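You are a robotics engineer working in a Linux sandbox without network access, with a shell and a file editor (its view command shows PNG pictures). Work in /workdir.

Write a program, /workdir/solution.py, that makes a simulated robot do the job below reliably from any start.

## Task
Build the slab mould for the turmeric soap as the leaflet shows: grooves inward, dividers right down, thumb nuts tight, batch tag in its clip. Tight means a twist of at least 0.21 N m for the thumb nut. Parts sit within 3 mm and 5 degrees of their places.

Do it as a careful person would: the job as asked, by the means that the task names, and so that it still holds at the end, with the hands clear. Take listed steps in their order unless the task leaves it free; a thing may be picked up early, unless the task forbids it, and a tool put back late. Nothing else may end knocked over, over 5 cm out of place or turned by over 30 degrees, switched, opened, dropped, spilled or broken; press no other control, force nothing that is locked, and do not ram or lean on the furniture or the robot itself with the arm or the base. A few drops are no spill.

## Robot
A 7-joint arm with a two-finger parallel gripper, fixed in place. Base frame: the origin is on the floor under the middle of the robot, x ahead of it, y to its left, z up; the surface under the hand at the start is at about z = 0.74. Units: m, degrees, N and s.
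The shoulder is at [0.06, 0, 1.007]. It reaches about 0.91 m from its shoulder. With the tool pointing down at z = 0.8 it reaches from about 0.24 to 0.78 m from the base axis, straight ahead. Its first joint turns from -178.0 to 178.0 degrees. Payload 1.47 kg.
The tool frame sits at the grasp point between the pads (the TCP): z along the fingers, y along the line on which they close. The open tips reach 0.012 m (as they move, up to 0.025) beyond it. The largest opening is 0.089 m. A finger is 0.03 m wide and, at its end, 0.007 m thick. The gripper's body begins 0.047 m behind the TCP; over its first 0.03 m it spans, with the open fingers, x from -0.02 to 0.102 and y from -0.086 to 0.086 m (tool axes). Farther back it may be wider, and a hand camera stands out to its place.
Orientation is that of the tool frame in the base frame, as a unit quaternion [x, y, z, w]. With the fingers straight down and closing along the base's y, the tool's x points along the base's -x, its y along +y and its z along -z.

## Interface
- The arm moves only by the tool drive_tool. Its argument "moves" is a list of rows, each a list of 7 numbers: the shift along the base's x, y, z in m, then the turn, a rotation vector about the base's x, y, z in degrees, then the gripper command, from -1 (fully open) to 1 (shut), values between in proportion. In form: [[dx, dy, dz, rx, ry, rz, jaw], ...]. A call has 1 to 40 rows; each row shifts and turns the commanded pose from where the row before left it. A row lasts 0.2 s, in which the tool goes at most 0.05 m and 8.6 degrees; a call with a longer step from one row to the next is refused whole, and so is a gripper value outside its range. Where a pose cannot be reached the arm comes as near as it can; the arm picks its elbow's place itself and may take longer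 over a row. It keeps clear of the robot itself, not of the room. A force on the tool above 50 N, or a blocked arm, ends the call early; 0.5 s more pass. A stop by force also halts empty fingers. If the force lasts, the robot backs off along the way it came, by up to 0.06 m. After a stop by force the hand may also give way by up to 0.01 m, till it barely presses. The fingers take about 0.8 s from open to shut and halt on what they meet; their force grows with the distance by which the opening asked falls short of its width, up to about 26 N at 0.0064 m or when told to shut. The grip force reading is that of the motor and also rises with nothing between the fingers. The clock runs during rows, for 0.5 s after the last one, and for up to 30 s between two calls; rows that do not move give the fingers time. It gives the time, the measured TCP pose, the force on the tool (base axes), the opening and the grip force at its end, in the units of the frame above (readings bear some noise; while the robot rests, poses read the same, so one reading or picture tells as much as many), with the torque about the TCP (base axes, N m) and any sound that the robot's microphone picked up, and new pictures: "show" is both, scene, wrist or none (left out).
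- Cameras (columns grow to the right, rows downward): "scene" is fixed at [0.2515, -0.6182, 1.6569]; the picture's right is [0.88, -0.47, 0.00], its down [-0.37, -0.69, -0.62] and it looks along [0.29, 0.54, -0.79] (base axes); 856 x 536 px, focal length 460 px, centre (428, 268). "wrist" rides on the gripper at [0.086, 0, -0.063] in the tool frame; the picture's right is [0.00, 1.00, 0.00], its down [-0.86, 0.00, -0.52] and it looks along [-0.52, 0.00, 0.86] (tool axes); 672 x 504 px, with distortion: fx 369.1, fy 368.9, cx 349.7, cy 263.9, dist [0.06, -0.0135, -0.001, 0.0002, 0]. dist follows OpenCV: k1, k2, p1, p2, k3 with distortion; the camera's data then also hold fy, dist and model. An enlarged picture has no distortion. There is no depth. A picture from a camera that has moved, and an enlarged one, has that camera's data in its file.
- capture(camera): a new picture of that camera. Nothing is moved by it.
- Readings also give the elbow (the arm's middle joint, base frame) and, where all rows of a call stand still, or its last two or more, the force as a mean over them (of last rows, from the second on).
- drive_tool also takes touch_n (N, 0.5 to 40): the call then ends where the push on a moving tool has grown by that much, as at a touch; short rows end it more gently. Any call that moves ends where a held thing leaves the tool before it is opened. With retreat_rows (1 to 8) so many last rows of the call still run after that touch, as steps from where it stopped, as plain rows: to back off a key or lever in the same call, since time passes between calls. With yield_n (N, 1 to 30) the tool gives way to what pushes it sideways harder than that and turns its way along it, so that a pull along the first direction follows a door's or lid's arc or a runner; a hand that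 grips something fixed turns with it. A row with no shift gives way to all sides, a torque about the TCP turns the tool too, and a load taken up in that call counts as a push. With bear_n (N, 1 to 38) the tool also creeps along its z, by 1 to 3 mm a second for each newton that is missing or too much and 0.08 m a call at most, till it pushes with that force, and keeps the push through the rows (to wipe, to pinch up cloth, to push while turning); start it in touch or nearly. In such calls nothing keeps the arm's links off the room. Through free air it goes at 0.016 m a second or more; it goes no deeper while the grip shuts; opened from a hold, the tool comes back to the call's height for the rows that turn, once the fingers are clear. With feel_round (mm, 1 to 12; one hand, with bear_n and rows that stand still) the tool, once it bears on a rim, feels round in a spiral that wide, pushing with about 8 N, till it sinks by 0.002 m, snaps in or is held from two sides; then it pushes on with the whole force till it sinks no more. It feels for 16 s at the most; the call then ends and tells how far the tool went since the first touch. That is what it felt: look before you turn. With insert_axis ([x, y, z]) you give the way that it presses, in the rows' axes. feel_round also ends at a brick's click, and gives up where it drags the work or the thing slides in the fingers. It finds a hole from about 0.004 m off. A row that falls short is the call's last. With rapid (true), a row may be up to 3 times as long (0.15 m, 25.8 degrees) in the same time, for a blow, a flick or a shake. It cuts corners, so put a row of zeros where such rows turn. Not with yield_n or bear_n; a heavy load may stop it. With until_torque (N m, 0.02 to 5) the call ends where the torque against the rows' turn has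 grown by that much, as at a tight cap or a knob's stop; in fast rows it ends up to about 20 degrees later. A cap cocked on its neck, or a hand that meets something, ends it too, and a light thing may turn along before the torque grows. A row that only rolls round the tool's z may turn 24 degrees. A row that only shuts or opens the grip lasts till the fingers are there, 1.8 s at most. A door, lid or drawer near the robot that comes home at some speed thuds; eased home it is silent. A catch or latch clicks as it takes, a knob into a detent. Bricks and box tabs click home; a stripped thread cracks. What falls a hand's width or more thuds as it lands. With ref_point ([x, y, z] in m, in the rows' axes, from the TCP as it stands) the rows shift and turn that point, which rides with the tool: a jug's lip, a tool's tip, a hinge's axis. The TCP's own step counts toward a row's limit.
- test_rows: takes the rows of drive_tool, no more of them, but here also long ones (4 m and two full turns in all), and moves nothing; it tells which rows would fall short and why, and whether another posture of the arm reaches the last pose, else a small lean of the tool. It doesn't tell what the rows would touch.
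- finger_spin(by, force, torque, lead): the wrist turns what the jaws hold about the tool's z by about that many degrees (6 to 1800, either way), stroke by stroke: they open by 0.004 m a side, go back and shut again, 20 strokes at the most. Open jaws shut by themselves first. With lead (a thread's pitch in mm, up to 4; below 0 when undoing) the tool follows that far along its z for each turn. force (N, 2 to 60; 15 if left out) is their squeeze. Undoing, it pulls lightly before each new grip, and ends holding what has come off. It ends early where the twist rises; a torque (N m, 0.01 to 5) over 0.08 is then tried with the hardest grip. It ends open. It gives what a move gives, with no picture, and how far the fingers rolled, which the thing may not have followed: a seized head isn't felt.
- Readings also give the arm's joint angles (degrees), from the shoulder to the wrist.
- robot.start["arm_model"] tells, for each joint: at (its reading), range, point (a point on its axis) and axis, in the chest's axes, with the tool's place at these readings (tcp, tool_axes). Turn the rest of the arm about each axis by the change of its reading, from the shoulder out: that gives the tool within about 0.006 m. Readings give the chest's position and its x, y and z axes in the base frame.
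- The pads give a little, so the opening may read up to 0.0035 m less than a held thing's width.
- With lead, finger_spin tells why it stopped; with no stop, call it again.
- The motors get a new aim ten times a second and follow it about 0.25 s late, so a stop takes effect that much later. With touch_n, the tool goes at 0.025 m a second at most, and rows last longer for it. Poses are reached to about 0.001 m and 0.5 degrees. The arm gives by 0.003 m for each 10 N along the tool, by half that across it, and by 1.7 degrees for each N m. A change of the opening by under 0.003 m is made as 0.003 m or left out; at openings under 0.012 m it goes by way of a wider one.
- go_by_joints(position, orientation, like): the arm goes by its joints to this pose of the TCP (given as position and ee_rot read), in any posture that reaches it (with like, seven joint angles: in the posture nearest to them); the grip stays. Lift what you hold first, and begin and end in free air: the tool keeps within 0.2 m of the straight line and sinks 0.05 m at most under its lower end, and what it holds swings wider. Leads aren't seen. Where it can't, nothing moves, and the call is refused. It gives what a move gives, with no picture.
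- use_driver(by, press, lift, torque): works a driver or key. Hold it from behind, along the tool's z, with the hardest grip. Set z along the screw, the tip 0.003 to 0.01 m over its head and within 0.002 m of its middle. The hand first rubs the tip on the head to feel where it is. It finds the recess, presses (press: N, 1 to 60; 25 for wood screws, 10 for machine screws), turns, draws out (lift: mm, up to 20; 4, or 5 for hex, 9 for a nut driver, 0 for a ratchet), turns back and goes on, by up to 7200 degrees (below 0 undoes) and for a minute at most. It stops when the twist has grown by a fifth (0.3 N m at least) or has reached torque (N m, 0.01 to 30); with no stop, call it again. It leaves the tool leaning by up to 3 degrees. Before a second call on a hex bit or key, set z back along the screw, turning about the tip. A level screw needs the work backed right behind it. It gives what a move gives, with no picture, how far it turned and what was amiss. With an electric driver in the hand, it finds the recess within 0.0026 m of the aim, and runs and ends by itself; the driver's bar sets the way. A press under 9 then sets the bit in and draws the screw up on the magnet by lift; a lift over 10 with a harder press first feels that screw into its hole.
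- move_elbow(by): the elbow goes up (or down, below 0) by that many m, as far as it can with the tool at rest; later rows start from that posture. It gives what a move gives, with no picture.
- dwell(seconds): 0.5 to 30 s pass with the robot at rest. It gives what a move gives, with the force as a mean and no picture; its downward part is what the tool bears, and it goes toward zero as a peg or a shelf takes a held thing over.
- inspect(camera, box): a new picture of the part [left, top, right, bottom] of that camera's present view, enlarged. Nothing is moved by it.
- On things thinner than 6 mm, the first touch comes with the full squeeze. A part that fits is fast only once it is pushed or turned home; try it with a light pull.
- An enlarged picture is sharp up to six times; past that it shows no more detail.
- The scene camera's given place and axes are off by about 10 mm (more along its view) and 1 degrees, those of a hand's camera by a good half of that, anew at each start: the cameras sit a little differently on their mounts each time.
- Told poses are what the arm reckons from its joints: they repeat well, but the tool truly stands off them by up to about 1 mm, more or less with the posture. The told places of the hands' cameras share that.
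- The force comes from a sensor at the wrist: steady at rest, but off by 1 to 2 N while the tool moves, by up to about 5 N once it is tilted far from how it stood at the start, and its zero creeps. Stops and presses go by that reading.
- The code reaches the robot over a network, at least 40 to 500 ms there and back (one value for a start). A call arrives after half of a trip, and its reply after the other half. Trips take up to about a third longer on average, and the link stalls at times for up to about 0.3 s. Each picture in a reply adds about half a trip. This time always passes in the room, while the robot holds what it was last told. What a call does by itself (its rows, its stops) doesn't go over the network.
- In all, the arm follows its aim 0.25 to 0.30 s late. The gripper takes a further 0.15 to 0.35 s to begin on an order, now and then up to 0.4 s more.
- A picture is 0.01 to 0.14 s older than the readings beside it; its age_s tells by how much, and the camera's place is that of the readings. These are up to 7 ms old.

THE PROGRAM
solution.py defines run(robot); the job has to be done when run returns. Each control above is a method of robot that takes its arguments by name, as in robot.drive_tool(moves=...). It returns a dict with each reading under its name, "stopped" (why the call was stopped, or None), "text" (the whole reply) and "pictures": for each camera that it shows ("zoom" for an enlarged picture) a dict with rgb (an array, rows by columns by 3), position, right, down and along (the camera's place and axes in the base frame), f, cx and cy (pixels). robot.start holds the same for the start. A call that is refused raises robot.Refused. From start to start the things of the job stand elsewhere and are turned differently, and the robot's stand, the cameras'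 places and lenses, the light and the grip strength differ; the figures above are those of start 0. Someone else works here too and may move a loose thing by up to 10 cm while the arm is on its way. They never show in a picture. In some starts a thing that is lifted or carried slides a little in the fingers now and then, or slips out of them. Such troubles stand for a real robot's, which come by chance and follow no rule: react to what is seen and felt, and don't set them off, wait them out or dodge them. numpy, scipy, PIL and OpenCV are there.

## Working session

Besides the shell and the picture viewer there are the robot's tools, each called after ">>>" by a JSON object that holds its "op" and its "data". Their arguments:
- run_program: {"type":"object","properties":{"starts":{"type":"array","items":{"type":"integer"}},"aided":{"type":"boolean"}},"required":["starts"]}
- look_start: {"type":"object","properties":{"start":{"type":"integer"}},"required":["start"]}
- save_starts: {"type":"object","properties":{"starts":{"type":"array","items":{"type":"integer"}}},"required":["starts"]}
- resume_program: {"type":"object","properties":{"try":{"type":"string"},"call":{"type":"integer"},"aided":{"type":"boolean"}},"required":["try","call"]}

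Start 0 reads:
time_s: 0.0
position: [0.3943, 0.1771, 1.0784]
ee_rot: [0.0, 1.0, 0.0, 0.0]
wrist_force: [0.0, 0.0, 0.0]
ft_torque: [0.0, 0.0, 0.0]
gripper_width: 0.0889
grip_force: 0.0
joint angles: [74.7, -25.7, -36.8, 117.7, -15.2, 83.5, -137.5]
elbow: [0.0669, -0.0939, 1.2888]
chest position: [-0.0, -0.0001, 1.0069]
chest axes: [[1.0, -0.0004, 0.0], [0.0004, 1.0, 0.0], [0.0, 0.0, 1.0]]
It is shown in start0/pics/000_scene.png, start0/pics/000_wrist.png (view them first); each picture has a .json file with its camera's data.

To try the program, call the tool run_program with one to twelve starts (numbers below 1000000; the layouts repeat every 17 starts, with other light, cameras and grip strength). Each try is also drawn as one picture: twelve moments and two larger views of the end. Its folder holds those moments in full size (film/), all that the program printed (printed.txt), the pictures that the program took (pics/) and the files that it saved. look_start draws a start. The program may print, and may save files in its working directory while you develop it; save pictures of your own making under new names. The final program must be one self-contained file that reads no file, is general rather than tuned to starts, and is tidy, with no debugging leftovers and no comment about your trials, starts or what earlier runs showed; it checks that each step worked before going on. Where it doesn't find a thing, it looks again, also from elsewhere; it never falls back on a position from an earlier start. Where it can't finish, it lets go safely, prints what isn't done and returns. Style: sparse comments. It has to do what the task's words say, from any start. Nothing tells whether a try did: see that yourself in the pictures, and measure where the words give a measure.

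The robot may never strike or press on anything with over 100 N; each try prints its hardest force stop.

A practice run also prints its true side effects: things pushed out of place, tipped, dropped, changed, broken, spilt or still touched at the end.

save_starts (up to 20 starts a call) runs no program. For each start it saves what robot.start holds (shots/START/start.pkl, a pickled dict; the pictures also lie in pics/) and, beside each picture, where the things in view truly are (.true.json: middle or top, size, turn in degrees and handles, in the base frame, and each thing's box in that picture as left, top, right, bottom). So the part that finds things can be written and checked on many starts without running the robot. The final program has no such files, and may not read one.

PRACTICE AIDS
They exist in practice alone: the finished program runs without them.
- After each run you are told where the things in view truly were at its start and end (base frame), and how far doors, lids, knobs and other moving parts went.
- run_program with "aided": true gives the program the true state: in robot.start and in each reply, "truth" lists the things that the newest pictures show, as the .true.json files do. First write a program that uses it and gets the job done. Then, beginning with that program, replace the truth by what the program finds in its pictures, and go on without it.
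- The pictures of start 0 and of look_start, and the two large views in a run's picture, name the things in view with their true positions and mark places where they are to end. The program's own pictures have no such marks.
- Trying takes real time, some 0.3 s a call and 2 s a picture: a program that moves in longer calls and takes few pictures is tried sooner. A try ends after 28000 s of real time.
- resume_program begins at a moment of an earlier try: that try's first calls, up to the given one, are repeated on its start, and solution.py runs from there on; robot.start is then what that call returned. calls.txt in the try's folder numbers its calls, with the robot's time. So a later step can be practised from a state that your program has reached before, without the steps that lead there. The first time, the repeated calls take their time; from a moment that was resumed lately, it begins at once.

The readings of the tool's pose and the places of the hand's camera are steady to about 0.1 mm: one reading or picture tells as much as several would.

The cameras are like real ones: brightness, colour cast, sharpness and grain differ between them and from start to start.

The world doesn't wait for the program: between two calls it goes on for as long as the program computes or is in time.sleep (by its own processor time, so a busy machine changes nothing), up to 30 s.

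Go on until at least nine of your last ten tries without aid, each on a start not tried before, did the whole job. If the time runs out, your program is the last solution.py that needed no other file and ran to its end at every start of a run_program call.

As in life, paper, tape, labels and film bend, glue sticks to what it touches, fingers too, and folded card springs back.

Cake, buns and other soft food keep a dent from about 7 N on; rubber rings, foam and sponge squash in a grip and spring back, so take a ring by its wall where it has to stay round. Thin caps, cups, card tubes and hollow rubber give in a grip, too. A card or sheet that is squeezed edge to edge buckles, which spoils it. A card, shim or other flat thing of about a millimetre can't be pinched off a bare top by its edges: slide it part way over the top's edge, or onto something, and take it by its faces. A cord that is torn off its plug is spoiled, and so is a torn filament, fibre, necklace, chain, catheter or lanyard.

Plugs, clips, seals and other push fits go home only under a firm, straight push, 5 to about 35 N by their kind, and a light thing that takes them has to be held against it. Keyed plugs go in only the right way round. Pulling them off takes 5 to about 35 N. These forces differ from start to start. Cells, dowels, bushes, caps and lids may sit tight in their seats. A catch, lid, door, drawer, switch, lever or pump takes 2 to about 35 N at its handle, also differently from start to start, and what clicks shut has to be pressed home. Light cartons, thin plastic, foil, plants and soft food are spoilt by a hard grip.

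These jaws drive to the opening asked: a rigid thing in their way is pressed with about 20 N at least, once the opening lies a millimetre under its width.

```bash
cd /workdir; ls -laR . | head -50; cat start0/pics/*.json; nproc; free -g; python3 -V
```

```text
.:
total 16
drwxr-xr-x  4 agent agent 4096 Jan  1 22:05 .
drwxr-xr-x 22 root  root  4096 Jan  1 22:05 ..
drwxr-xr-x  2 agent agent 4096 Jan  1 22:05 pics
drwxr-xr-x  3 agent agent 4096 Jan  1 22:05 start0

./pics:
total 8
drwxr-xr-x 2 agent agent 4096 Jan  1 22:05 .
drwxr-xr-x 4 agent agent 4096 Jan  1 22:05 ..

./start0:
total 12
drwxr-xr-x 3 agent agent 4096 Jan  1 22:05 .
drwxr-xr-x 4 agent agent 4096 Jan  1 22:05 ..
drwxr-xr-x 2 agent agent 4096 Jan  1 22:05 pics

./start0/pics:
total 1040
drwxr-xr-x 2 agent agent   4096 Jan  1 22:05 .
drwxr-xr-x 3 agent agent   4096 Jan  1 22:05 ..
-rw-r--r-- 1 agent agent    195 Jan  1  1970 000_scene.json
-rw-r--r-- 1 agent agent 652343 Jan  1  1970 000_scene.png
-rw-r--r-- 1 agent agent    273 Jan  1  1970 000_wrist.json
-rw-r--r-- 1 agent agent 390938 Jan  1  1970 000_wrist.png
{"position": [0.2515, -0.6182, 1.6569], "right": [0.8827, -0.47, 0.0], "down": [-0.37, -0.6949, -0.6166], "along": [0.2898, 0.5443, -0.7873], "f": 459.7, "cx": 428.0, "cy": 268.0, "age_s": 0.089}{"position": [0.3071, 0.1774, 1.1412], "right": [-0.0007, 1.0, -0.0005], "down": [0.8557, 0.0009, 0.5174], "along": [0.5174, -0.0001, -0.8557], "f": 369.1, "cx": 349.7, "cy": 263.9, "fy": 368.9, "dist": [0.06, -0.0135, -0.001, 0.0002, 0], "model": "radial", "age_s": 0.067}2
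               total        used        free      shared  buff/cache   available
Mem:               3           0           3           0           0           3
Swap:              0           0           0
Python 3.13.15
```

View /workdir/start0/pics/000_scene.png

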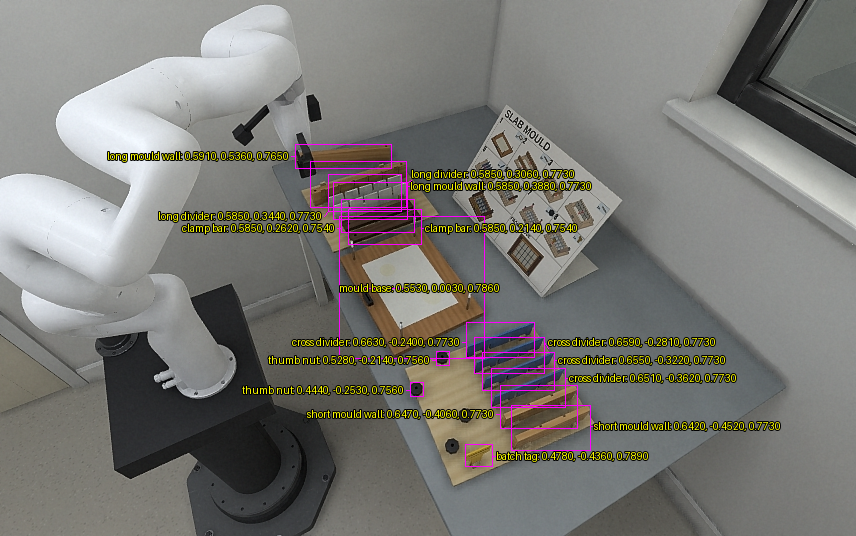

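View /workdir/start0/pics/000_wrist.png

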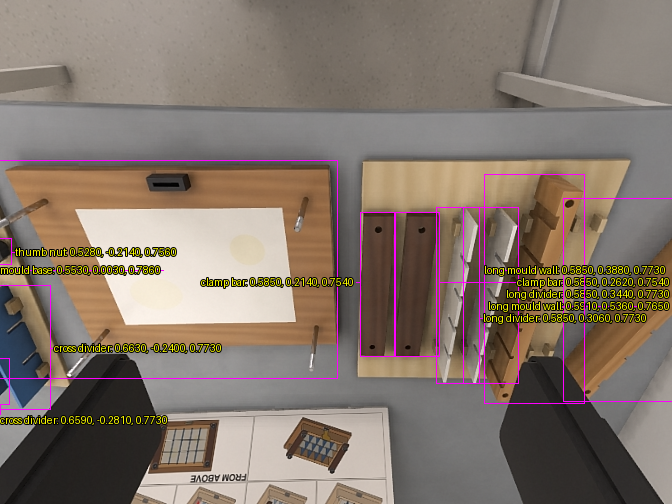

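>>> {"op": "save_starts", "data": {"starts": [0,1,2,3,4,5,6,7,8,9,10,11,12,13,14,15,16]}}

```text
shots/0: start.pkl, pics/000_scene.true.json, pics/000_wrist.true.json
shots/1: start.pkl, pics/000_scene.true.json, pics/000_wrist.true.json
shots/2: start.pkl, pics/000_scene.true.json, pics/000_wrist.true.json
shots/3: start.pkl, pics/000_scene.true.json, pics/000_wrist.true.json
shots/4: start.pkl, pics/000_scene.true.json, pics/000_wrist.true.json
shots/5: start.pkl, pics/000_scene.true.json, pics/000_wrist.true.json
shots/6: start.pkl, pics/000_scene.true.json, pics/000_wrist.true.json
shots/7: start.pkl, pics/000_scene.true.json, pics/000_wrist.true.json
shots/8: start.pkl, pics/000_scene.true.json, pics/000_wrist.true.json
shots/9: start.pkl, pics/000_scene.true.json, pics/000_wrist.true.json
shots/10: start.pkl, pics/000_scene.true.json, pics/000_wrist.true.json
shots/11: start.pkl, pics/000_scene.true.json, pics/000_wrist.true.json
shots/12: start.pkl, pics/000_scene.true.json, pics/000_wrist.true.json
shots/13: start.pkl, pics/000_scene.true.json, pics/000_wrist.true.json
shots/14: start.pkl, pics/000_scene.true.json, pics/000_wrist.true.json
shots/15: start.pkl, pics/000_scene.true.json, pics/000_wrist.true.json
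shots/16: start.pkl, pics/000_scene.true.json, pics/000_wrist.true.json
```

```bash
cd /workdir; ls shots/0 shots/0/pics; cat shots/0/pics/000_scene.true.json; echo; cat shots/0/pics/000_wrist.true.json; python3 -c "
import pickle
d=pickle.load(open('shots/0/start.pkl','rb'))
for k,v in d.items():
    if k!='pictures': print(k,v)
for k,v in d['pictures'].items(): print(k,{a:(b.shape if hasattr(b,'shape') else b) for a,b in v.items()})
"; pip list 2>/dev/null
```

```text
shots/0:
pics
start.pkl

shots/0/pics:
000_scene.json
000_scene.png
000_scene.true.json
000_wrist.json
000_wrist.png
000_wrist.true.json
{"time_s": 0.0, "things": [{"name": "mould base", "centre": [0.553, 0.003, 0.786], "size": [0.32, 0.24, 0.093], "yaw": -89.0, "tilt": 0, "foot_top_z": [0.74, 0.833], "box": [339, 216, 484, 358]}, {"name": "short mould wall", "centre": [0.647, -0.406, 0.773], "size": [0.165, 0.012, 0.05], "yaw": -6.0, "tilt": 0, "foot_top_z": [0.748, 0.798], "box": [500, 385, 577, 428]}, {"name": "long divider", "centre": [0.585, 0.344, 0.773], "size": [0.223, 0.004, 0.05], "yaw": 0.0, "tilt": 0, "foot_top_z": [0.748, 0.798], "box": [328, 174, 401, 211]}, {"name": "clamp bar", "centre": [0.585, 0.262, 0.754], "size": [0.034, 0.208, 0.012], "yaw": -90.0, "tilt": 0, "foot_top_z": [0.748, 0.76], "box": [341, 199, 414, 232]}, {"name": "long mould wall", "centre": [0.591, 0.536, 0.765], "size": [0.292, 0.018, 0.05], "yaw": -17.0, "tilt": 0, "foot_top_z": [0.74, 0.79], "box": [295, 144, 391, 168]}, {"name": "long mould wall", "centre": [0.585, 0.388, 0.773], "size": [0.292, 0.018, 0.05], "yaw": 180.0, "tilt": 0, "foot_top_z": [0.748, 0.798], "box": [310, 161, 406, 207]}, {"name": "long divider", "centre": [0.585, 0.306, 0.773], "size": [0.223, 0.004, 0.05], "yaw": 0.0, "tilt": 0, "foot_top_z":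 [0.748, 0.798], "box": [333, 182, 407, 219]}, {"name": "clamp bar", "centre": [0.585, 0.214, 0.754], "size": [0.034, 0.208, 0.012], "yaw": -90.0, "tilt": 0, "foot_top_z": [0.748, 0.76], "box": [348, 209, 421, 244]}, {"name": "short mould wall", "centre": [0.642, -0.452, 0.773], "size": [0.165, 0.012, 0.05], "yaw": -6.0, "tilt": 0, "foot_top_z": [0.748, 0.798], "box": [511, 405, 590, 450]}, {"name": "cross divider", "centre": [0.663, -0.24, 0.773], "size": [0.165, 0.004, 0.05], "yaw": -6.0, "tilt": 0, "foot_top_z": [0.748, 0.798], "box": [466, 322, 534, 357]}, {"name": "cross divider", "centre": [0.659, -0.281, 0.773], "size": [0.165, 0.004, 0.05], "yaw": -6.0, "tilt": 0, "foot_top_z": [0.748, 0.798], "box": [474, 337, 544, 373]}, {"name": "cross divider", "centre": [0.655, -0.322, 0.773], "size": [0.165, 0.004, 0.05], "yaw": -6.0, "tilt": 0, "foot_top_z": [0.748, 0.798], "box": [482, 352, 554, 390]}, {"name": "batch tag", "centre": [0.478, -0.436, 0.789], "size": [0.05, 0.003, 0.082], "yaw": -6.0, "tilt": 0, "foot_top_z": [0.748, 0.83], "box": [465, 444, 492, 466]}, {"name": "cross divider", "centre": [0.651, -0.362, 0.773], "size": [0.165, 0.004, 0.05], "yaw": -6.0, "tilt": 0, "foot_top_z": [0.748, 0.798], "box": [491, 368, 565, 407]}, {"name": "thumb nut", "centre": [0.528, -0.214, 0.756], "size": [0.028, 0.028, 0.017], "yaw": -118.0, "tilt": 0, "foot_top_z": [0.748, 0.765], "box": [436, 351, 449, 365]}, {"name": "thumb nut", "centre": [0.444, -0.253, 0.756], "size": [0.028, 0.028, 0.017], "yaw": -143.0, "tilt": 0, "foot_top_z": [0.748, 0.765], "box": [410, 382, 423, 396]}]}
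{"time_s": 0.0, "things": [{"name": "mould base", "centre": [0.553, 0.003, 0.786], "size": [0.32, 0.24, 0.093], "yaw": -89.0, "tilt": 0, "foot_top_z": [0.74, 0.833], "box": [-9, 160, 337, 378]}, {"name": "short mould wall", "centre": [0.647, -0.406, 0.773], "size": [0.165, 0.012, 0.05], "yaw": -6.0, "tilt": 0, "foot_top_z": [0.748, 0.798]}, {"name": "long divider", "centre": [0.585, 0.344, 0.773], "size": [0.223, 0.004, 0.05], "yaw": 0.0, "tilt": 0, "foot_top_z": [0.748, 0.798], "box": [463, 207, 518, 383]}, {"name": "clamp bar", "centre": [0.585, 0.262, 0.754], "size": [0.034, 0.208, 0.012], "yaw": -90.0, "tilt": 0, "foot_top_z": [0.748, 0.76], "box": [394, 212, 439, 356]}, {"name": "long mould wall", "centre": [0.591, 0.536, 0.765], "size": [0.292, 0.018, 0.05], "yaw": -17.0, "tilt": 0, "foot_top_z": [0.74, 0.79], "box": [563, 198, 709, 401]}, {"name": "long mould wall", "centre": [0.585, 0.388, 0.773], "size": [0.292, 0.018, 0.05], "yaw": 180.0, "tilt": 0, "foot_top_z": [0.748, 0.798], "box": [484, 174, 584, 403]}, {"name": "long divider", "centre": [0.585, 0.306, 0.773], "size": [0.223, 0.004, 0.05], "yaw": 0.0, "tilt": 0, "foot_top_z": [0.748, 0.798], "box": [436, 207, 479, 383]}, {"name": "clamp bar", "centre": [0.585, 0.214, 0.754], "size": [0.034, 0.208, 0.012], "yaw": -90.0, "tilt": 0, "foot_top_z": [0.748, 0.76], "box": [360, 212, 395, 356]}, {"name": "short mould wall", "centre": [0.642, -0.452, 0.773], "size": [0.165, 0.012, 0.05], "yaw": -6.0, "tilt": 0, "foot_top_z": [0.748, 0.798]}, {"name": "cross divider", "centre": [0.663, -0.24, 0.773], "size": [0.165, 0.004, 0.05], "yaw": -6.0, "tilt": 0, "foot_top_z": [0.748, 0.798], "box": [-9, 285, 50, 409]}, {"name": "cross divider", "centre": [0.659, -0.281, 0.773], "size": [0.165, 0.004, 0.05], "yaw": -6.0, "tilt":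 0, "foot_top_z": [0.748, 0.798], "box": [-9, 358, 9, 404]}, {"name": "cross divider", "centre": [0.655, -0.322, 0.773], "size": [0.165, 0.004, 0.05], "yaw": -6.0, "tilt": 0, "foot_top_z": [0.748, 0.798]}, {"name": "batch tag", "centre": [0.478, -0.436, 0.789], "size": [0.05, 0.003, 0.082], "yaw": -6.0, "tilt": 0, "foot_top_z": [0.748, 0.83]}, {"name": "cross divider", "centre": [0.651, -0.362, 0.773], "size": [0.165, 0.004, 0.05], "yaw": -6.0, "tilt": 0, "foot_top_z": [0.748, 0.798]}, {"name": "thumb nut", "centre": [0.528, -0.214, 0.756], "size": [0.028, 0.028, 0.017], "yaw": -118.0, "tilt": 0, "foot_top_z": [0.748, 0.765], "box": [-8, 238, 11, 264]}, {"name": "thumb nut", "centre": [0.444, -0.253, 0.756], "size": [0.028, 0.028, 0.017], "yaw": -143.0, "tilt": 0, "foot_top_z": [0.748, 0.765]}]}stopped None
text time_s: 0.0
position: [0.3943, 0.1771, 1.0784]
ee_rot: [0.0, 1.0, 0.0, 0.0]
wrist_force: [0.0, 0.0, 0.0]
ft_torque: [0.0, 0.0, 0.0]
gripper_width: 0.0889
grip_force: 0.0
joint angles: [74.7, -25.7, -36.8, 117.7, -15.2, 83.5, -137.5]
elbow: [0.0669, -0.0939, 1.2888]
chest position: [-0.0, -0.0001, 1.0069]
chest axes: [[1.0, -0.0004, 0.0], [0.0004, 1.0, 0.0], [0.0, 0.0, 1.0]]
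time_s 0.0
position [0.3943, 0.1771, 1.0784]
ee_rot [0.0, 1.0, 0.0, 0.0]
wrist_force [0.0, 0.0, 0.0]
ft_torque [0.0, 0.0, 0.0]
gripper_width 0.0889
grip_force 0.0
joint angles [74.7, -25.7, -36.8, 117.7, -15.2, 83.5, -137.5]
elbow [0.0669, -0.0939, 1.2888]
chest position [-0.0, -0.0001, 1.0069]
chest axes [[1.0, -0.0004, 0.0], [0.0004, 1.0, 0.0], [0.0, 0.0, 1.0]]
arm_model {'at': [74.66, -25.67, -36.77, 117.72, -15.16, 83.54, -137.55], 'range': [[-175.0, 175.0], [-116.0, 118.0], [-175.0, 175.0], [-3.0, 181.0], [-175.0, 175.0], [-95.0, 178.0], [-175.0, 175.0]], 'point': [[0.06, 0.0, 0.0], [0.06, 0.0, 0.0], [0.0264, -0.1224, 0.2641], [0.0667, -0.0942, 0.2823], [0.3378, 0.1262, 0.3183], [0.3378, 0.1262, 0.3183], [0.3939, 0.1774, 0.2213]], 'axis': [[0.0, 0.0, 1.0], [-0.9644, 0.2646, 0.0], [-0.1147, -0.4178, 0.9013], [-0.6297, 0.7322, 0.2593], [0.7335, 0.6704, -0.1119], [-0.6747, 0.7381, -0.0006], [0.0008, -0.0001, -1.0]], 'slides': [False, False, False, False, False, False, False], 'tcp': [0.3941, 0.1774, 0.0715], 'tool_axes': [[-1.0, 0.0004, -0.0008], [0.0004, 1.0, -0.0001], [0.0008, -0.0001, -1.0]]}
scene {'position': (3,), 'right': (3,), 'down': (3,), 'along': (3,), 'f': 459.7, 'cx': 428.0, 'cy': 268.0, 'age_s': 0.089, 'rgb': (536, 856, 3)}
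wrist {'position': (3,), 'right': (3,), 'down': (3,), 'along': (3,), 'f': 369.1, 'cx': 349.7, 'cy': 263.9, 'fy': 368.9, 'dist': (5,), 'model': 'radial', 'age_s': 0.067, 'rgb': (504, 672, 3)}
```

```bash
cd /workdir; python3 -c "
import json,pickle
for s in range(17):
    d=pickle.load(open(f'shots/{s}/start.pkl','rb'))
    t=json.load(open(f'shots/{s}/pics/000_scene.true.json'))
    print('START',s,d['position'],d['ee_rot'],d['chest position'], d['pictures']['scene']['position'],d['pictures']['scene']['f'],d['pictures']['wrist']['f'],d['pictures']['wrist']['position']-d['position'])
    for x in sorted(t['things'],key=lambda x:x['name']):
        print('   ',x['name'],x['centre'],x['size'],x['yaw'],x['tilt'],x['foot_top_z'], {k:v for k,v in x.items() if k not in ('name','centre','size','yaw','tilt','foot_top_z','box')})
" > all.txt; sed -n 1,150p all.txt
python3 -c "
from PIL import Image
import pickle
for g in range(0,17,4):
    W=Image.new('RGB',(856*2,536*2))
    for i in range(4):
        if g+i<17:
            d=pickle.load(open(f'/workdir/shots/{g+i}/start.pkl','rb'))
            W.paste(Image.fromarray(d['pictures']['scene']['rgb']),(856*(i%2),536*(i//2)))
    W.save(f'/workdir/pics/sc{g}.png')
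"
```

```text
START 0 [0.3943, 0.1771, 1.0784] [0.0, 1.0, 0.0, 0.0] [-0.0, -0.0001, 1.0069] [ 0.2515 -0.6182  1.6569] 459.7 369.1 [-0.0872  0.0003  0.0628]
    batch tag [0.478, -0.436, 0.789] [0.05, 0.003, 0.082] -6.0 0 [0.748, 0.83] {}
    clamp bar [0.585, 0.262, 0.754] [0.034, 0.208, 0.012] -90.0 0 [0.748, 0.76] {}
    clamp bar [0.585, 0.214, 0.754] [0.034, 0.208, 0.012] -90.0 0 [0.748, 0.76] {}
    cross divider [0.663, -0.24, 0.773] [0.165, 0.004, 0.05] -6.0 0 [0.748, 0.798] {}
    cross divider [0.659, -0.281, 0.773] [0.165, 0.004, 0.05] -6.0 0 [0.748, 0.798] {}
    cross divider [0.655, -0.322, 0.773] [0.165, 0.004, 0.05] -6.0 0 [0.748, 0.798] {}
    cross divider [0.651, -0.362, 0.773] [0.165, 0.004, 0.05] -6.0 0 [0.748, 0.798] {}
    long divider [0.585, 0.344, 0.773] [0.223, 0.004, 0.05] 0.0 0 [0.748, 0.798] {}
    long divider [0.585, 0.306, 0.773] [0.223, 0.004, 0.05] 0.0 0 [0.748, 0.798] {}
    long mould wall [0.591, 0.536, 0.765] [0.292, 0.018, 0.05] -17.0 0 [0.74, 0.79] {}
    long mould wall [0.585, 0.388, 0.773] [0.292, 0.018, 0.05] 180.0 0 [0.748, 0.798] {}
    mould base [0.553, 0.003, 0.786] [0.32, 0.24, 0.093] -89.0 0 [0.74, 0.833] {}
    short mould wall [0.647, -0.406, 0.773] [0.165, 0.012, 0.05] -6.0 0 [0.748, 0.798] {}
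    short mould wall [0.642, -0.452, 0.773] [0.165, 0.012, 0.05] -6.0 0 [0.748, 0.798] {}
    thumb nut [0.528, -0.214, 0.756] [0.028, 0.028, 0.017] -118.0 0 [0.748, 0.765] {}
    thumb nut [0.444, -0.253, 0.756] [0.028, 0.028, 0.017] -143.0 0 [0.748, 0.765] {}
START 1 [0.4257, -0.1812, 1.0158] [0.001, 1.0, 0.0, 0.0] [-0.0001, -0.0, 1.0071] [-0.0835 -1.0697  2.0844] 736.3 369.1 [-0.0867  0.0002  0.0625]
    batch tag [0.374, -0.319, 0.789] [0.05, 0.003, 0.082] -7.0 0 [0.748, 0.83] {}
    clamp bar [0.497, 0.381, 0.754] [0.034, 0.208, 0.012] -84.0 0 [0.748, 0.76] {}
    clamp bar [0.502, 0.334, 0.754] [0.034, 0.208, 0.012] -84.0 0 [0.748, 0.76] {}
    cross divider [0.565, -0.128, 0.773] [0.165, 0.004, 0.05] -7.0 0 [0.748, 0.798] {}
    cross divider [0.56, -0.169, 0.773] [0.165, 0.004, 0.05] -7.0 0 [0.748, 0.798] {}
    cross divider [0.554, -0.21, 0.773] [0.165, 0.004, 0.05] -7.0 0 [0.748, 0.798] {}
    cross divider [0.549, -0.251, 0.773] [0.165, 0.004, 0.05] -7.0 0 [0.748, 0.798] {}
    long divider [0.489, 0.463, 0.773] [0.223, 0.004, 0.05] 6.0 0 [0.748, 0.798] {}
    long divider [0.492, 0.425, 0.773] [0.223, 0.004, 0.05] 6.0 0 [0.748, 0.798] {}
    long mould wall [0.479, 0.557, 0.773] [0.292, 0.018, 0.05] -174.0 0 [0.748, 0.798] {}
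    long mould wall [0.484, 0.507, 0.773] [0.292, 0.018, 0.05] -174.0 0 [0.748, 0.798] {}
    mould base [0.511, 0.102, 0.786] [0.32, 0.24, 0.093] -90.0 0 [0.74, 0.833] {}
    short mould wall [0.544, -0.294, 0.773] [0.165, 0.012, 0.05] -7.0 0 [0.748, 0.798] {}
    short mould wall [0.538, -0.34, 0.773] [0.165, 0.012, 0.05] -7.0 0 [0.748, 0.798] {}
    thumb nut [0.431, -0.112, 0.756] [0.028, 0.028, 0.017] -97.0 0 [0.748, 0.765] {}
    thumb nut [0.363, -0.118, 0.756] [0.028, 0.028, 0.017] -59.0 0 [0.748, 0.765] {}
START 2 [0.4556, -0.0832, 1.0754] [0.0, 1.0, 0.0, 0.0] [-0.0, 0.0001, 1.0072] [ 0.0192 -0.8678  1.8395] 687.9 369.1 [-0.0872  0.      0.0628]
    batch tag [0.443, -0.446, 0.789] [0.05, 0.003, 0.082] 2.0 0 [0.748, 0.83] {}
    clamp bar [0.529, 0.275, 0.754] [0.034, 0.208, 0.012] -89.0 0 [0.748, 0.76] {}
    clamp bar [0.53, 0.227, 0.754] [0.034, 0.208, 0.012] -89.0 0 [0.748, 0.76] {}
    cross divider [0.601, -0.227, 0.773] [0.165, 0.004, 0.05] 2.0 0 [0.748, 0.798] {}
    cross divider [0.602, -0.268, 0.773] [0.165, 0.004, 0.05] 2.0 0 [0.748, 0.798] {}
    cross divider [0.604, -0.309, 0.773] [0.165, 0.004, 0.05] 2.0 0 [0.748, 0.798] {}
    cross divider [0.605, -0.35, 0.773] [0.165, 0.004, 0.05] 2.0 0 [0.748, 0.798] {}
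    long divider [0.527, 0.357, 0.773] [0.223, 0.004, 0.05] 1.0 0 [0.748, 0.798] {}
    long divider [0.528, 0.319, 0.773] [0.223, 0.004, 0.05] 1.0 0 [0.748, 0.798] {}
    long mould wall [0.546, 0.522, 0.77] [0.292, 0.018, 0.05] -21.0 4 [0.74, 0.799] {}
    long mould wall [0.39, 0.22, 0.773] [0.292, 0.018, 0.05] -90.0 0 [0.748, 0.798] {}
    mould base [0.554, -0.002, 0.786] [0.32, 0.24, 0.093] -87.0 0 [0.74, 0.833] {}
    short mould wall [0.606, -0.394, 0.773] [0.165, 0.012, 0.05] 2.0 0 [0.748, 0.798] {}
    short mould wall [0.608, -0.44, 0.773] [0.165, 0.012, 0.05] 2.0 0 [0.748, 0.798] {}
    thumb nut [0.466, -0.232, 0.756] [0.028, 0.028, 0.017] -88.0 0 [0.748, 0.765] {}
    thumb nut [0.371, -0.262, 0.751] [0.028, 0.028, 0.017] 113.0 47 [0.732, 0.77] {}
START 3 [0.4034, 0.3497, 1.0835] [-0.001, 1.0, 0.0, 0.0] [0.0, -0.0, 1.0069] [ 0.0683 -0.6493  1.8947] 731.2 369.1 [-8.67e-02 -1.00e-04  6.25e-02]
    batch tag [0.493, -0.31, 0.789] [0.05, 0.003, 0.082] 0.0 0 [0.748, 0.83] {}
    clamp bar [0.576, 0.373, 0.754] [0.034, 0.208, 0.012] -97.0 0 [0.748, 0.76] {}
    clamp bar [0.57, 0.325, 0.754] [0.034, 0.208, 0.012] -97.0 0 [0.748, 0.76] {}
    cross divider [0.658, -0.098, 0.773] [0.165, 0.004, 0.05] 0.0 0 [0.748, 0.798] {}
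    cross divider [0.658, -0.139, 0.773] [0.165, 0.004, 0.05] 0.0 0 [0.748, 0.798] {}
    cross divider [0.658, -0.18, 0.773] [0.165, 0.004, 0.05] 0.0 0 [0.748, 0.798] {}
    cross divider [0.658, -0.221, 0.773] [0.165, 0.004, 0.05] 0.0 0 [0.748, 0.798] {}
    long divider [0.586, 0.454, 0.773] [0.223, 0.004, 0.05] -7.0 0 [0.748, 0.798] {}
    long divider [0.581, 0.416, 0.773] [0.223, 0.004, 0.05] -7.0 0 [0.748, 0.798] {}
    long mould wall [0.542, 0.574, 0.773] [0.292, 0.018, 0.05] 160.0 0 [0.748, 0.798] {}
    long mould wall [0.592, 0.498, 0.773] [0.292, 0.018, 0.05] 173.0 0 [0.748, 0.798] {}
    mould base [0.609, 0.105, 0.786] [0.32, 0.24, 0.093] -89.0 0 [0.74, 0.833] {}
    short mould wall [0.658, -0.265, 0.773] [0.165, 0.012, 0.05] 0.0 0 [0.748, 0.798] {}
    short mould wall [0.658, -0.311, 0.773] [0.165, 0.012, 0.05] 0.0 0 [0.748, 0.798] {}
    thumb nut [0.523, -0.098, 0.756] [0.028, 0.028, 0.017] -90.0 0 [0.748, 0.765] {}
    thumb nut [0.452, -0.123, 0.756] [0.028, 0.028, 0.017] 150.0 0 [0.748, 0.765] {}
START 4 [0.4629, 0.0084, 1.0106] [-0.001, 1.0, 0.0, -0.001] [0.0001, -0.0, 1.0068] [-0.2529 -0.7255  1.7442] 736.3 369.1 [-0.087   0.      0.0627]
    batch tag [0.481, -0.433, 0.789] [0.05, 0.003, 0.082] -2.0 0 [0.748, 0.83] {}
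    clamp bar [0.564, 0.287, 0.754] [0.034, 0.208, 0.012] -90.0 0 [0.748, 0.76] {}
    clamp bar [0.564, 0.239, 0.754] [0.034, 0.208, 0.012] -90.0 0 [0.748, 0.76] {}
    cross divider [0.655, -0.228, 0.773] [0.165, 0.004, 0.05] -2.0 0 [0.748, 0.798] {}
    cross divider [0.653, -0.269, 0.773] [0.165, 0.004, 0.05] -2.0 0 [0.748, 0.798] {}
    cross divider [0.651, -0.31, 0.773] [0.165, 0.004, 0.05] -2.0 0 [0.748, 0.798] {}
    cross divider [0.65, -0.351, 0.773] [0.165, 0.004, 0.05] -2.0 0 [0.748, 0.798] {}
    long divider [0.564, 0.369, 0.773] [0.223, 0.004, 0.05] 0.0 0 [0.748, 0.798] {}
    long divider [0.564, 0.331, 0.773] [0.223, 0.004, 0.05] 0.0 0 [0.748, 0.798] {}
    long mould wall [0.564, 0.463, 0.773] [0.292, 0.018, 0.05] -180.0 0 [0.748, 0.798] {}
    long mould wall [0.606, 0.525, 0.749] [0.292, 0.018, 0.05] 178.0 90 [0.74, 0.758] {}
    mould base [0.578, -0.003, 0.786] [0.32, 0.24, 0.093] -93.0 0 [0.74, 0.833] {}
    short mould wall [0.648, -0.394, 0.773] [0.165, 0.012, 0.05] -2.0 0 [0.748, 0.798] {}
    short mould wall [0.646, -0.44, 0.773] [0.165, 0.012, 0.05] -2.0 0 [0.748, 0.798] {}
    thumb nut [0.539, -0.231, 0.756] [0.028, 0.028, 0.017] -27.0 0 [0.748, 0.765] {}
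    thumb nut [0.473, -0.272, 0.756] [0.028, 0.028, 0.017] -92.0 0 [0.748, 0.765] {}
START 5 [0.4562, -0.0797, 1.0108] [0.001, 1.0, 0.0, 0.001] [0.0002, 0.0001, 1.0069] [-0.0147 -0.8309  1.1985] 672.1 369.1 [-0.087  -0.0001  0.0625]
    batch tag [0.398, -0.439, 0.789] [0.05, 0.003, 0.082] -1.0 0 [0.748, 0.83] {}
    clamp bar [0.485, 0.262, 0.754] [0.034, 0.208, 0.012] -90.0 0 [0.748, 0.76] {}
    clamp bar [0.485, 0.214, 0.754] [0.034, 0.208, 0.012] -90.0 0 [0.748, 0.76] {}
    cross divider [0.566, -0.228, 0.773] [0.165, 0.004, 0.05] -1.0 0 [0.748, 0.798] {}
    cross divider [0.565, -0.269, 0.773] [0.165, 0.004, 0.05] -1.0 0 [0.748, 0.798] {}
    cross divider [0.565, -0.31, 0.773] [0.165, 0.004, 0.05] -1.0 0 [0.748, 0.798] {}
    cross divider [0.564, -0.351, 0.773] [0.165, 0.004, 0.05] -1.0 0 [0.748, 0.798] {}
    long divider [0.485, 0.344, 0.773] [0.223, 0.004, 0.05] 0.0 0 [0.748, 0.798] {}
    long divider [0.485, 0.306, 0.773] [0.223, 0.004, 0.05] 0.0 0 [0.748, 0.798] {}
    long mould wall [0.605, 0.514, 0.765] [0.292, 0.018, 0.05] -175.0 0 [0.74, 0.79] {}
    long mould wall [0.485, 0.388, 0.773] [0.292, 0.018, 0.05] 180.0 0 [0.748, 0.798] {}
    mould base [0.477, 0.013, 0.786] [0.32, 0.24, 0.093] -93.0 0 [0.74, 0.833] {}
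    short mould wall [0.564, -0.395, 0.773] [0.165, 0.012, 0.05] -1.0 0 [0.748, 0.798] {}
    short mould wall [0.563, -0.441, 0.773] [0.165, 0.012, 0.05] -1.0 0 [0.748, 0.798] {}
    thumb nut [0.431, -0.226, 0.756] [0.028, 0.028, 0.017] -91.0 0 [0.748, 0.765] {}
    thumb nut [0.371, -0.271, 0.756] [0.028, 0.028, 0.017] -24.0 0 [0.748, 0.765] {}
START 6 [0.3738, 0.1824, 1.0118] [0.0, 1.0, 0.0, 0.0] [0.0, -0.0, 1.007] [-0.0712 -0.7827  1.6797] 736.3 369.1 [-0.087   0.0003  0.0628]
    batch tag [0.42, -0.267, 0.789] [0.05, 0.003, 0.082] 0.0 0 [0.748, 0.83] {}
    clamp bar [0.535, 0.412, 0.754] [0.034, 0.208, 0.012] -90.0 0 [0.748, 0.76] {}
    clamp bar [0.535, 0.364, 0.754] [0.034, 0.208, 0.012] -90.0 0 [0.748, 0.76] {}
    cross divider [0.585, -0.054, 0.773] [0.165, 0.004, 0.05] 0.0 0 [0.748, 0.798] {}
    cross divider [0.585, -0.095, 0.773] [0.165, 0.004, 0.05] 0.0 0 [0.748, 0.798] {}
    cross divider [0.585, -0.136, 0.773] [0.165, 0.004, 0.05] 0.0 0 [0.748, 0.798] {}
    cross divider [0.585, -0.177, 0.773] [0.165, 0.004, 0.05] 0.0 0 [0.748, 0.798] {}
    long divider [0.535, 0.494, 0.773] [0.223, 0.004, 0.05] 0.0 0 [0.748, 0.798] {}
    long divider [0.535, 0.456, 0.773] [0.223, 0.004, 0.05] 0.0 0 [0.748, 0.798] {}
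    long mould wall [0.535, 0.588, 0.773] [0.292, 0.018, 0.05] 180.0 0 [0.748, 0.798] {}
    long mould wall [0.535, 0.538, 0.773] [0.292, 0.018, 0.05] 180.0 0 [0.748, 0.798] {}
    mould base [0.512, 0.164, 0.786] [0.32, 0.24, 0.093] -88.0 0 [0.74, 0.833] {}
    short mould wall [0.585, -0.221, 0.773] [0.165, 0.012, 0.05] 0.0 0 [0.748, 0.798] {}
    short mould wall [0.585, -0.267, 0.773] [0.165, 0.012, 0.05] 0.0 0 [0.748, 0.798] {}
    thumb nut [0.468, -0.042, 0.756] [0.028, 0.028, 0.017] 34.0 0 [0.748, 0.765] {}
    thumb nut [0.376, -0.094, 0.756] [0.028, 0.028, 0.017] -156.0 0 [0.748, 0.765] {}
START 7 [0.4406, 0.3007, 1.0194] [-0.001, 1.0, 0.0, -0.001] [-0.0001, -0.0001, 1.007] [ 0.306  -0.5831  1.4172] 736.3 369.1 [-0.0869  0.      0.0629]
    batch tag [0.631, -0.041, 0.789] [0.05, 0.003, 0.082] 42.0 0 [0.748, 0.83] {}
    clamp bar [0.228, 0.528, 0.754] [0.034, 0.208, 0.012] -45.0 0 [0.748, 0.76] {}
    clamp bar [0.262, 0.494, 0.754] [0.034, 0.208, 0.012] -45.0 0 [0.748, 0.76] {}
    cross divider [0.613, 0.227, 0.773] [0.165, 0.004, 0.05] 42.0 0 [0.748, 0.798] {}
    cross divider [0.64, 0.197, 0.773] [0.165, 0.004, 0.05] 42.0 0 [0.748, 0.798] {}
    cross divider [0.668, 0.166, 0.773] [0.165, 0.004, 0.05] 42.0 0 [0.748, 0.798] {}
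    cross divider [0.695, 0.135, 0.773] [0.165, 0.004, 0.05] 42.0 0 [0.748, 0.798] {}
    long divider [0.17, 0.586, 0.773] [0.223, 0.004, 0.05] 45.0 0 [0.748, 0.798] {}
    long divider [0.197, 0.559, 0.773] [0.223, 0.004, 0.05] 45.0 0 [0.748, 0.798] {}
    long mould wall [0.077, 0.763, 0.765] [0.292, 0.018, 0.05] -123.0 0 [0.74, 0.79] {}
    long mould wall [0.139, 0.617, 0.773] [0.292, 0.018, 0.05] -135.0 0 [0.748, 0.798] {}
    mould base [0.403, 0.351, 0.786] [0.32, 0.24, 0.093] -47.0 0 [0.74, 0.833] {}
    short mould wall [0.724, 0.103, 0.773] [0.165, 0.012, 0.05] 42.0 0 [0.748, 0.798] {}
    short mould wall [0.755, 0.068, 0.773] [0.165, 0.012, 0.05] 42.0 0 [0.748, 0.798] {}
    thumb nut [0.512, 0.138, 0.756] [0.028, 0.028, 0.017] -48.0 0 [0.748, 0.765] {}
    thumb nut [0.534, 0.089, 0.756] [0.028, 0.028, 0.017] 115.0 0 [0.748, 0.765] {}
START 8 [0.3995, 0.1143, 1.0912] [0.001, 1.0, 0.002, 0.001] [-0.0001, 0.0001, 1.0069] [ 0.1424 -0.6927  1.493 ] 654.1 369.1 [-0.0873 -0.0001  0.0625]
    batch tag [0.478, -0.433, 0.789] [0.05, 0.003, 0.082] -3.0 0 [0.748, 0.83] {}
    clamp bar [0.585, 0.262, 0.754] [0.034, 0.208, 0.012] -90.0 0 [0.748, 0.76] {}
    clamp bar [0.585, 0.214, 0.754] [0.034, 0.208, 0.012] -90.0 0 [0.748, 0.76] {}
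    cross divider [0.653, -0.229, 0.773] [0.165, 0.004, 0.05] -3.0 0 [0.748, 0.798] {}
    cross divider [0.651, -0.27, 0.773] [0.165, 0.004, 0.05] -3.0 0 [0.748, 0.798] {}
    cross divider [0.649, -0.311, 0.773] [0.165, 0.004, 0.05] -3.0 0 [0.748, 0.798] {}
    cross divider [0.647, -0.351, 0.773] [0.165, 0.004, 0.05] -3.0 0 [0.748, 0.798] {}
    long divider [0.585, 0.344, 0.773] [0.223, 0.004, 0.05] 0.0 0 [0.748, 0.798] {}
    long divider [0.585, 0.306, 0.773] [0.223, 0.004, 0.05] 0.0 0 [0.748, 0.798] {}
    long mould wall [0.585, 0.438, 0.773] [0.292, 0.018, 0.05] 180.0 0 [0.748, 0.798] {}
    long mould wall [0.62, 0.53, 0.765] [0.292, 0.018, 0.05] -19.0 0 [0.74, 0.79] {}
    mould base [0.616, 0.006, 0.786] [0.32, 0.24, 0.093] -92.0 0 [0.74, 0.833] {}
    short mould wall [0.645, -0.395, 0.773] [0.165, 0.012, 0.05] -3.0 0 [0.748, 0.798] {}
```

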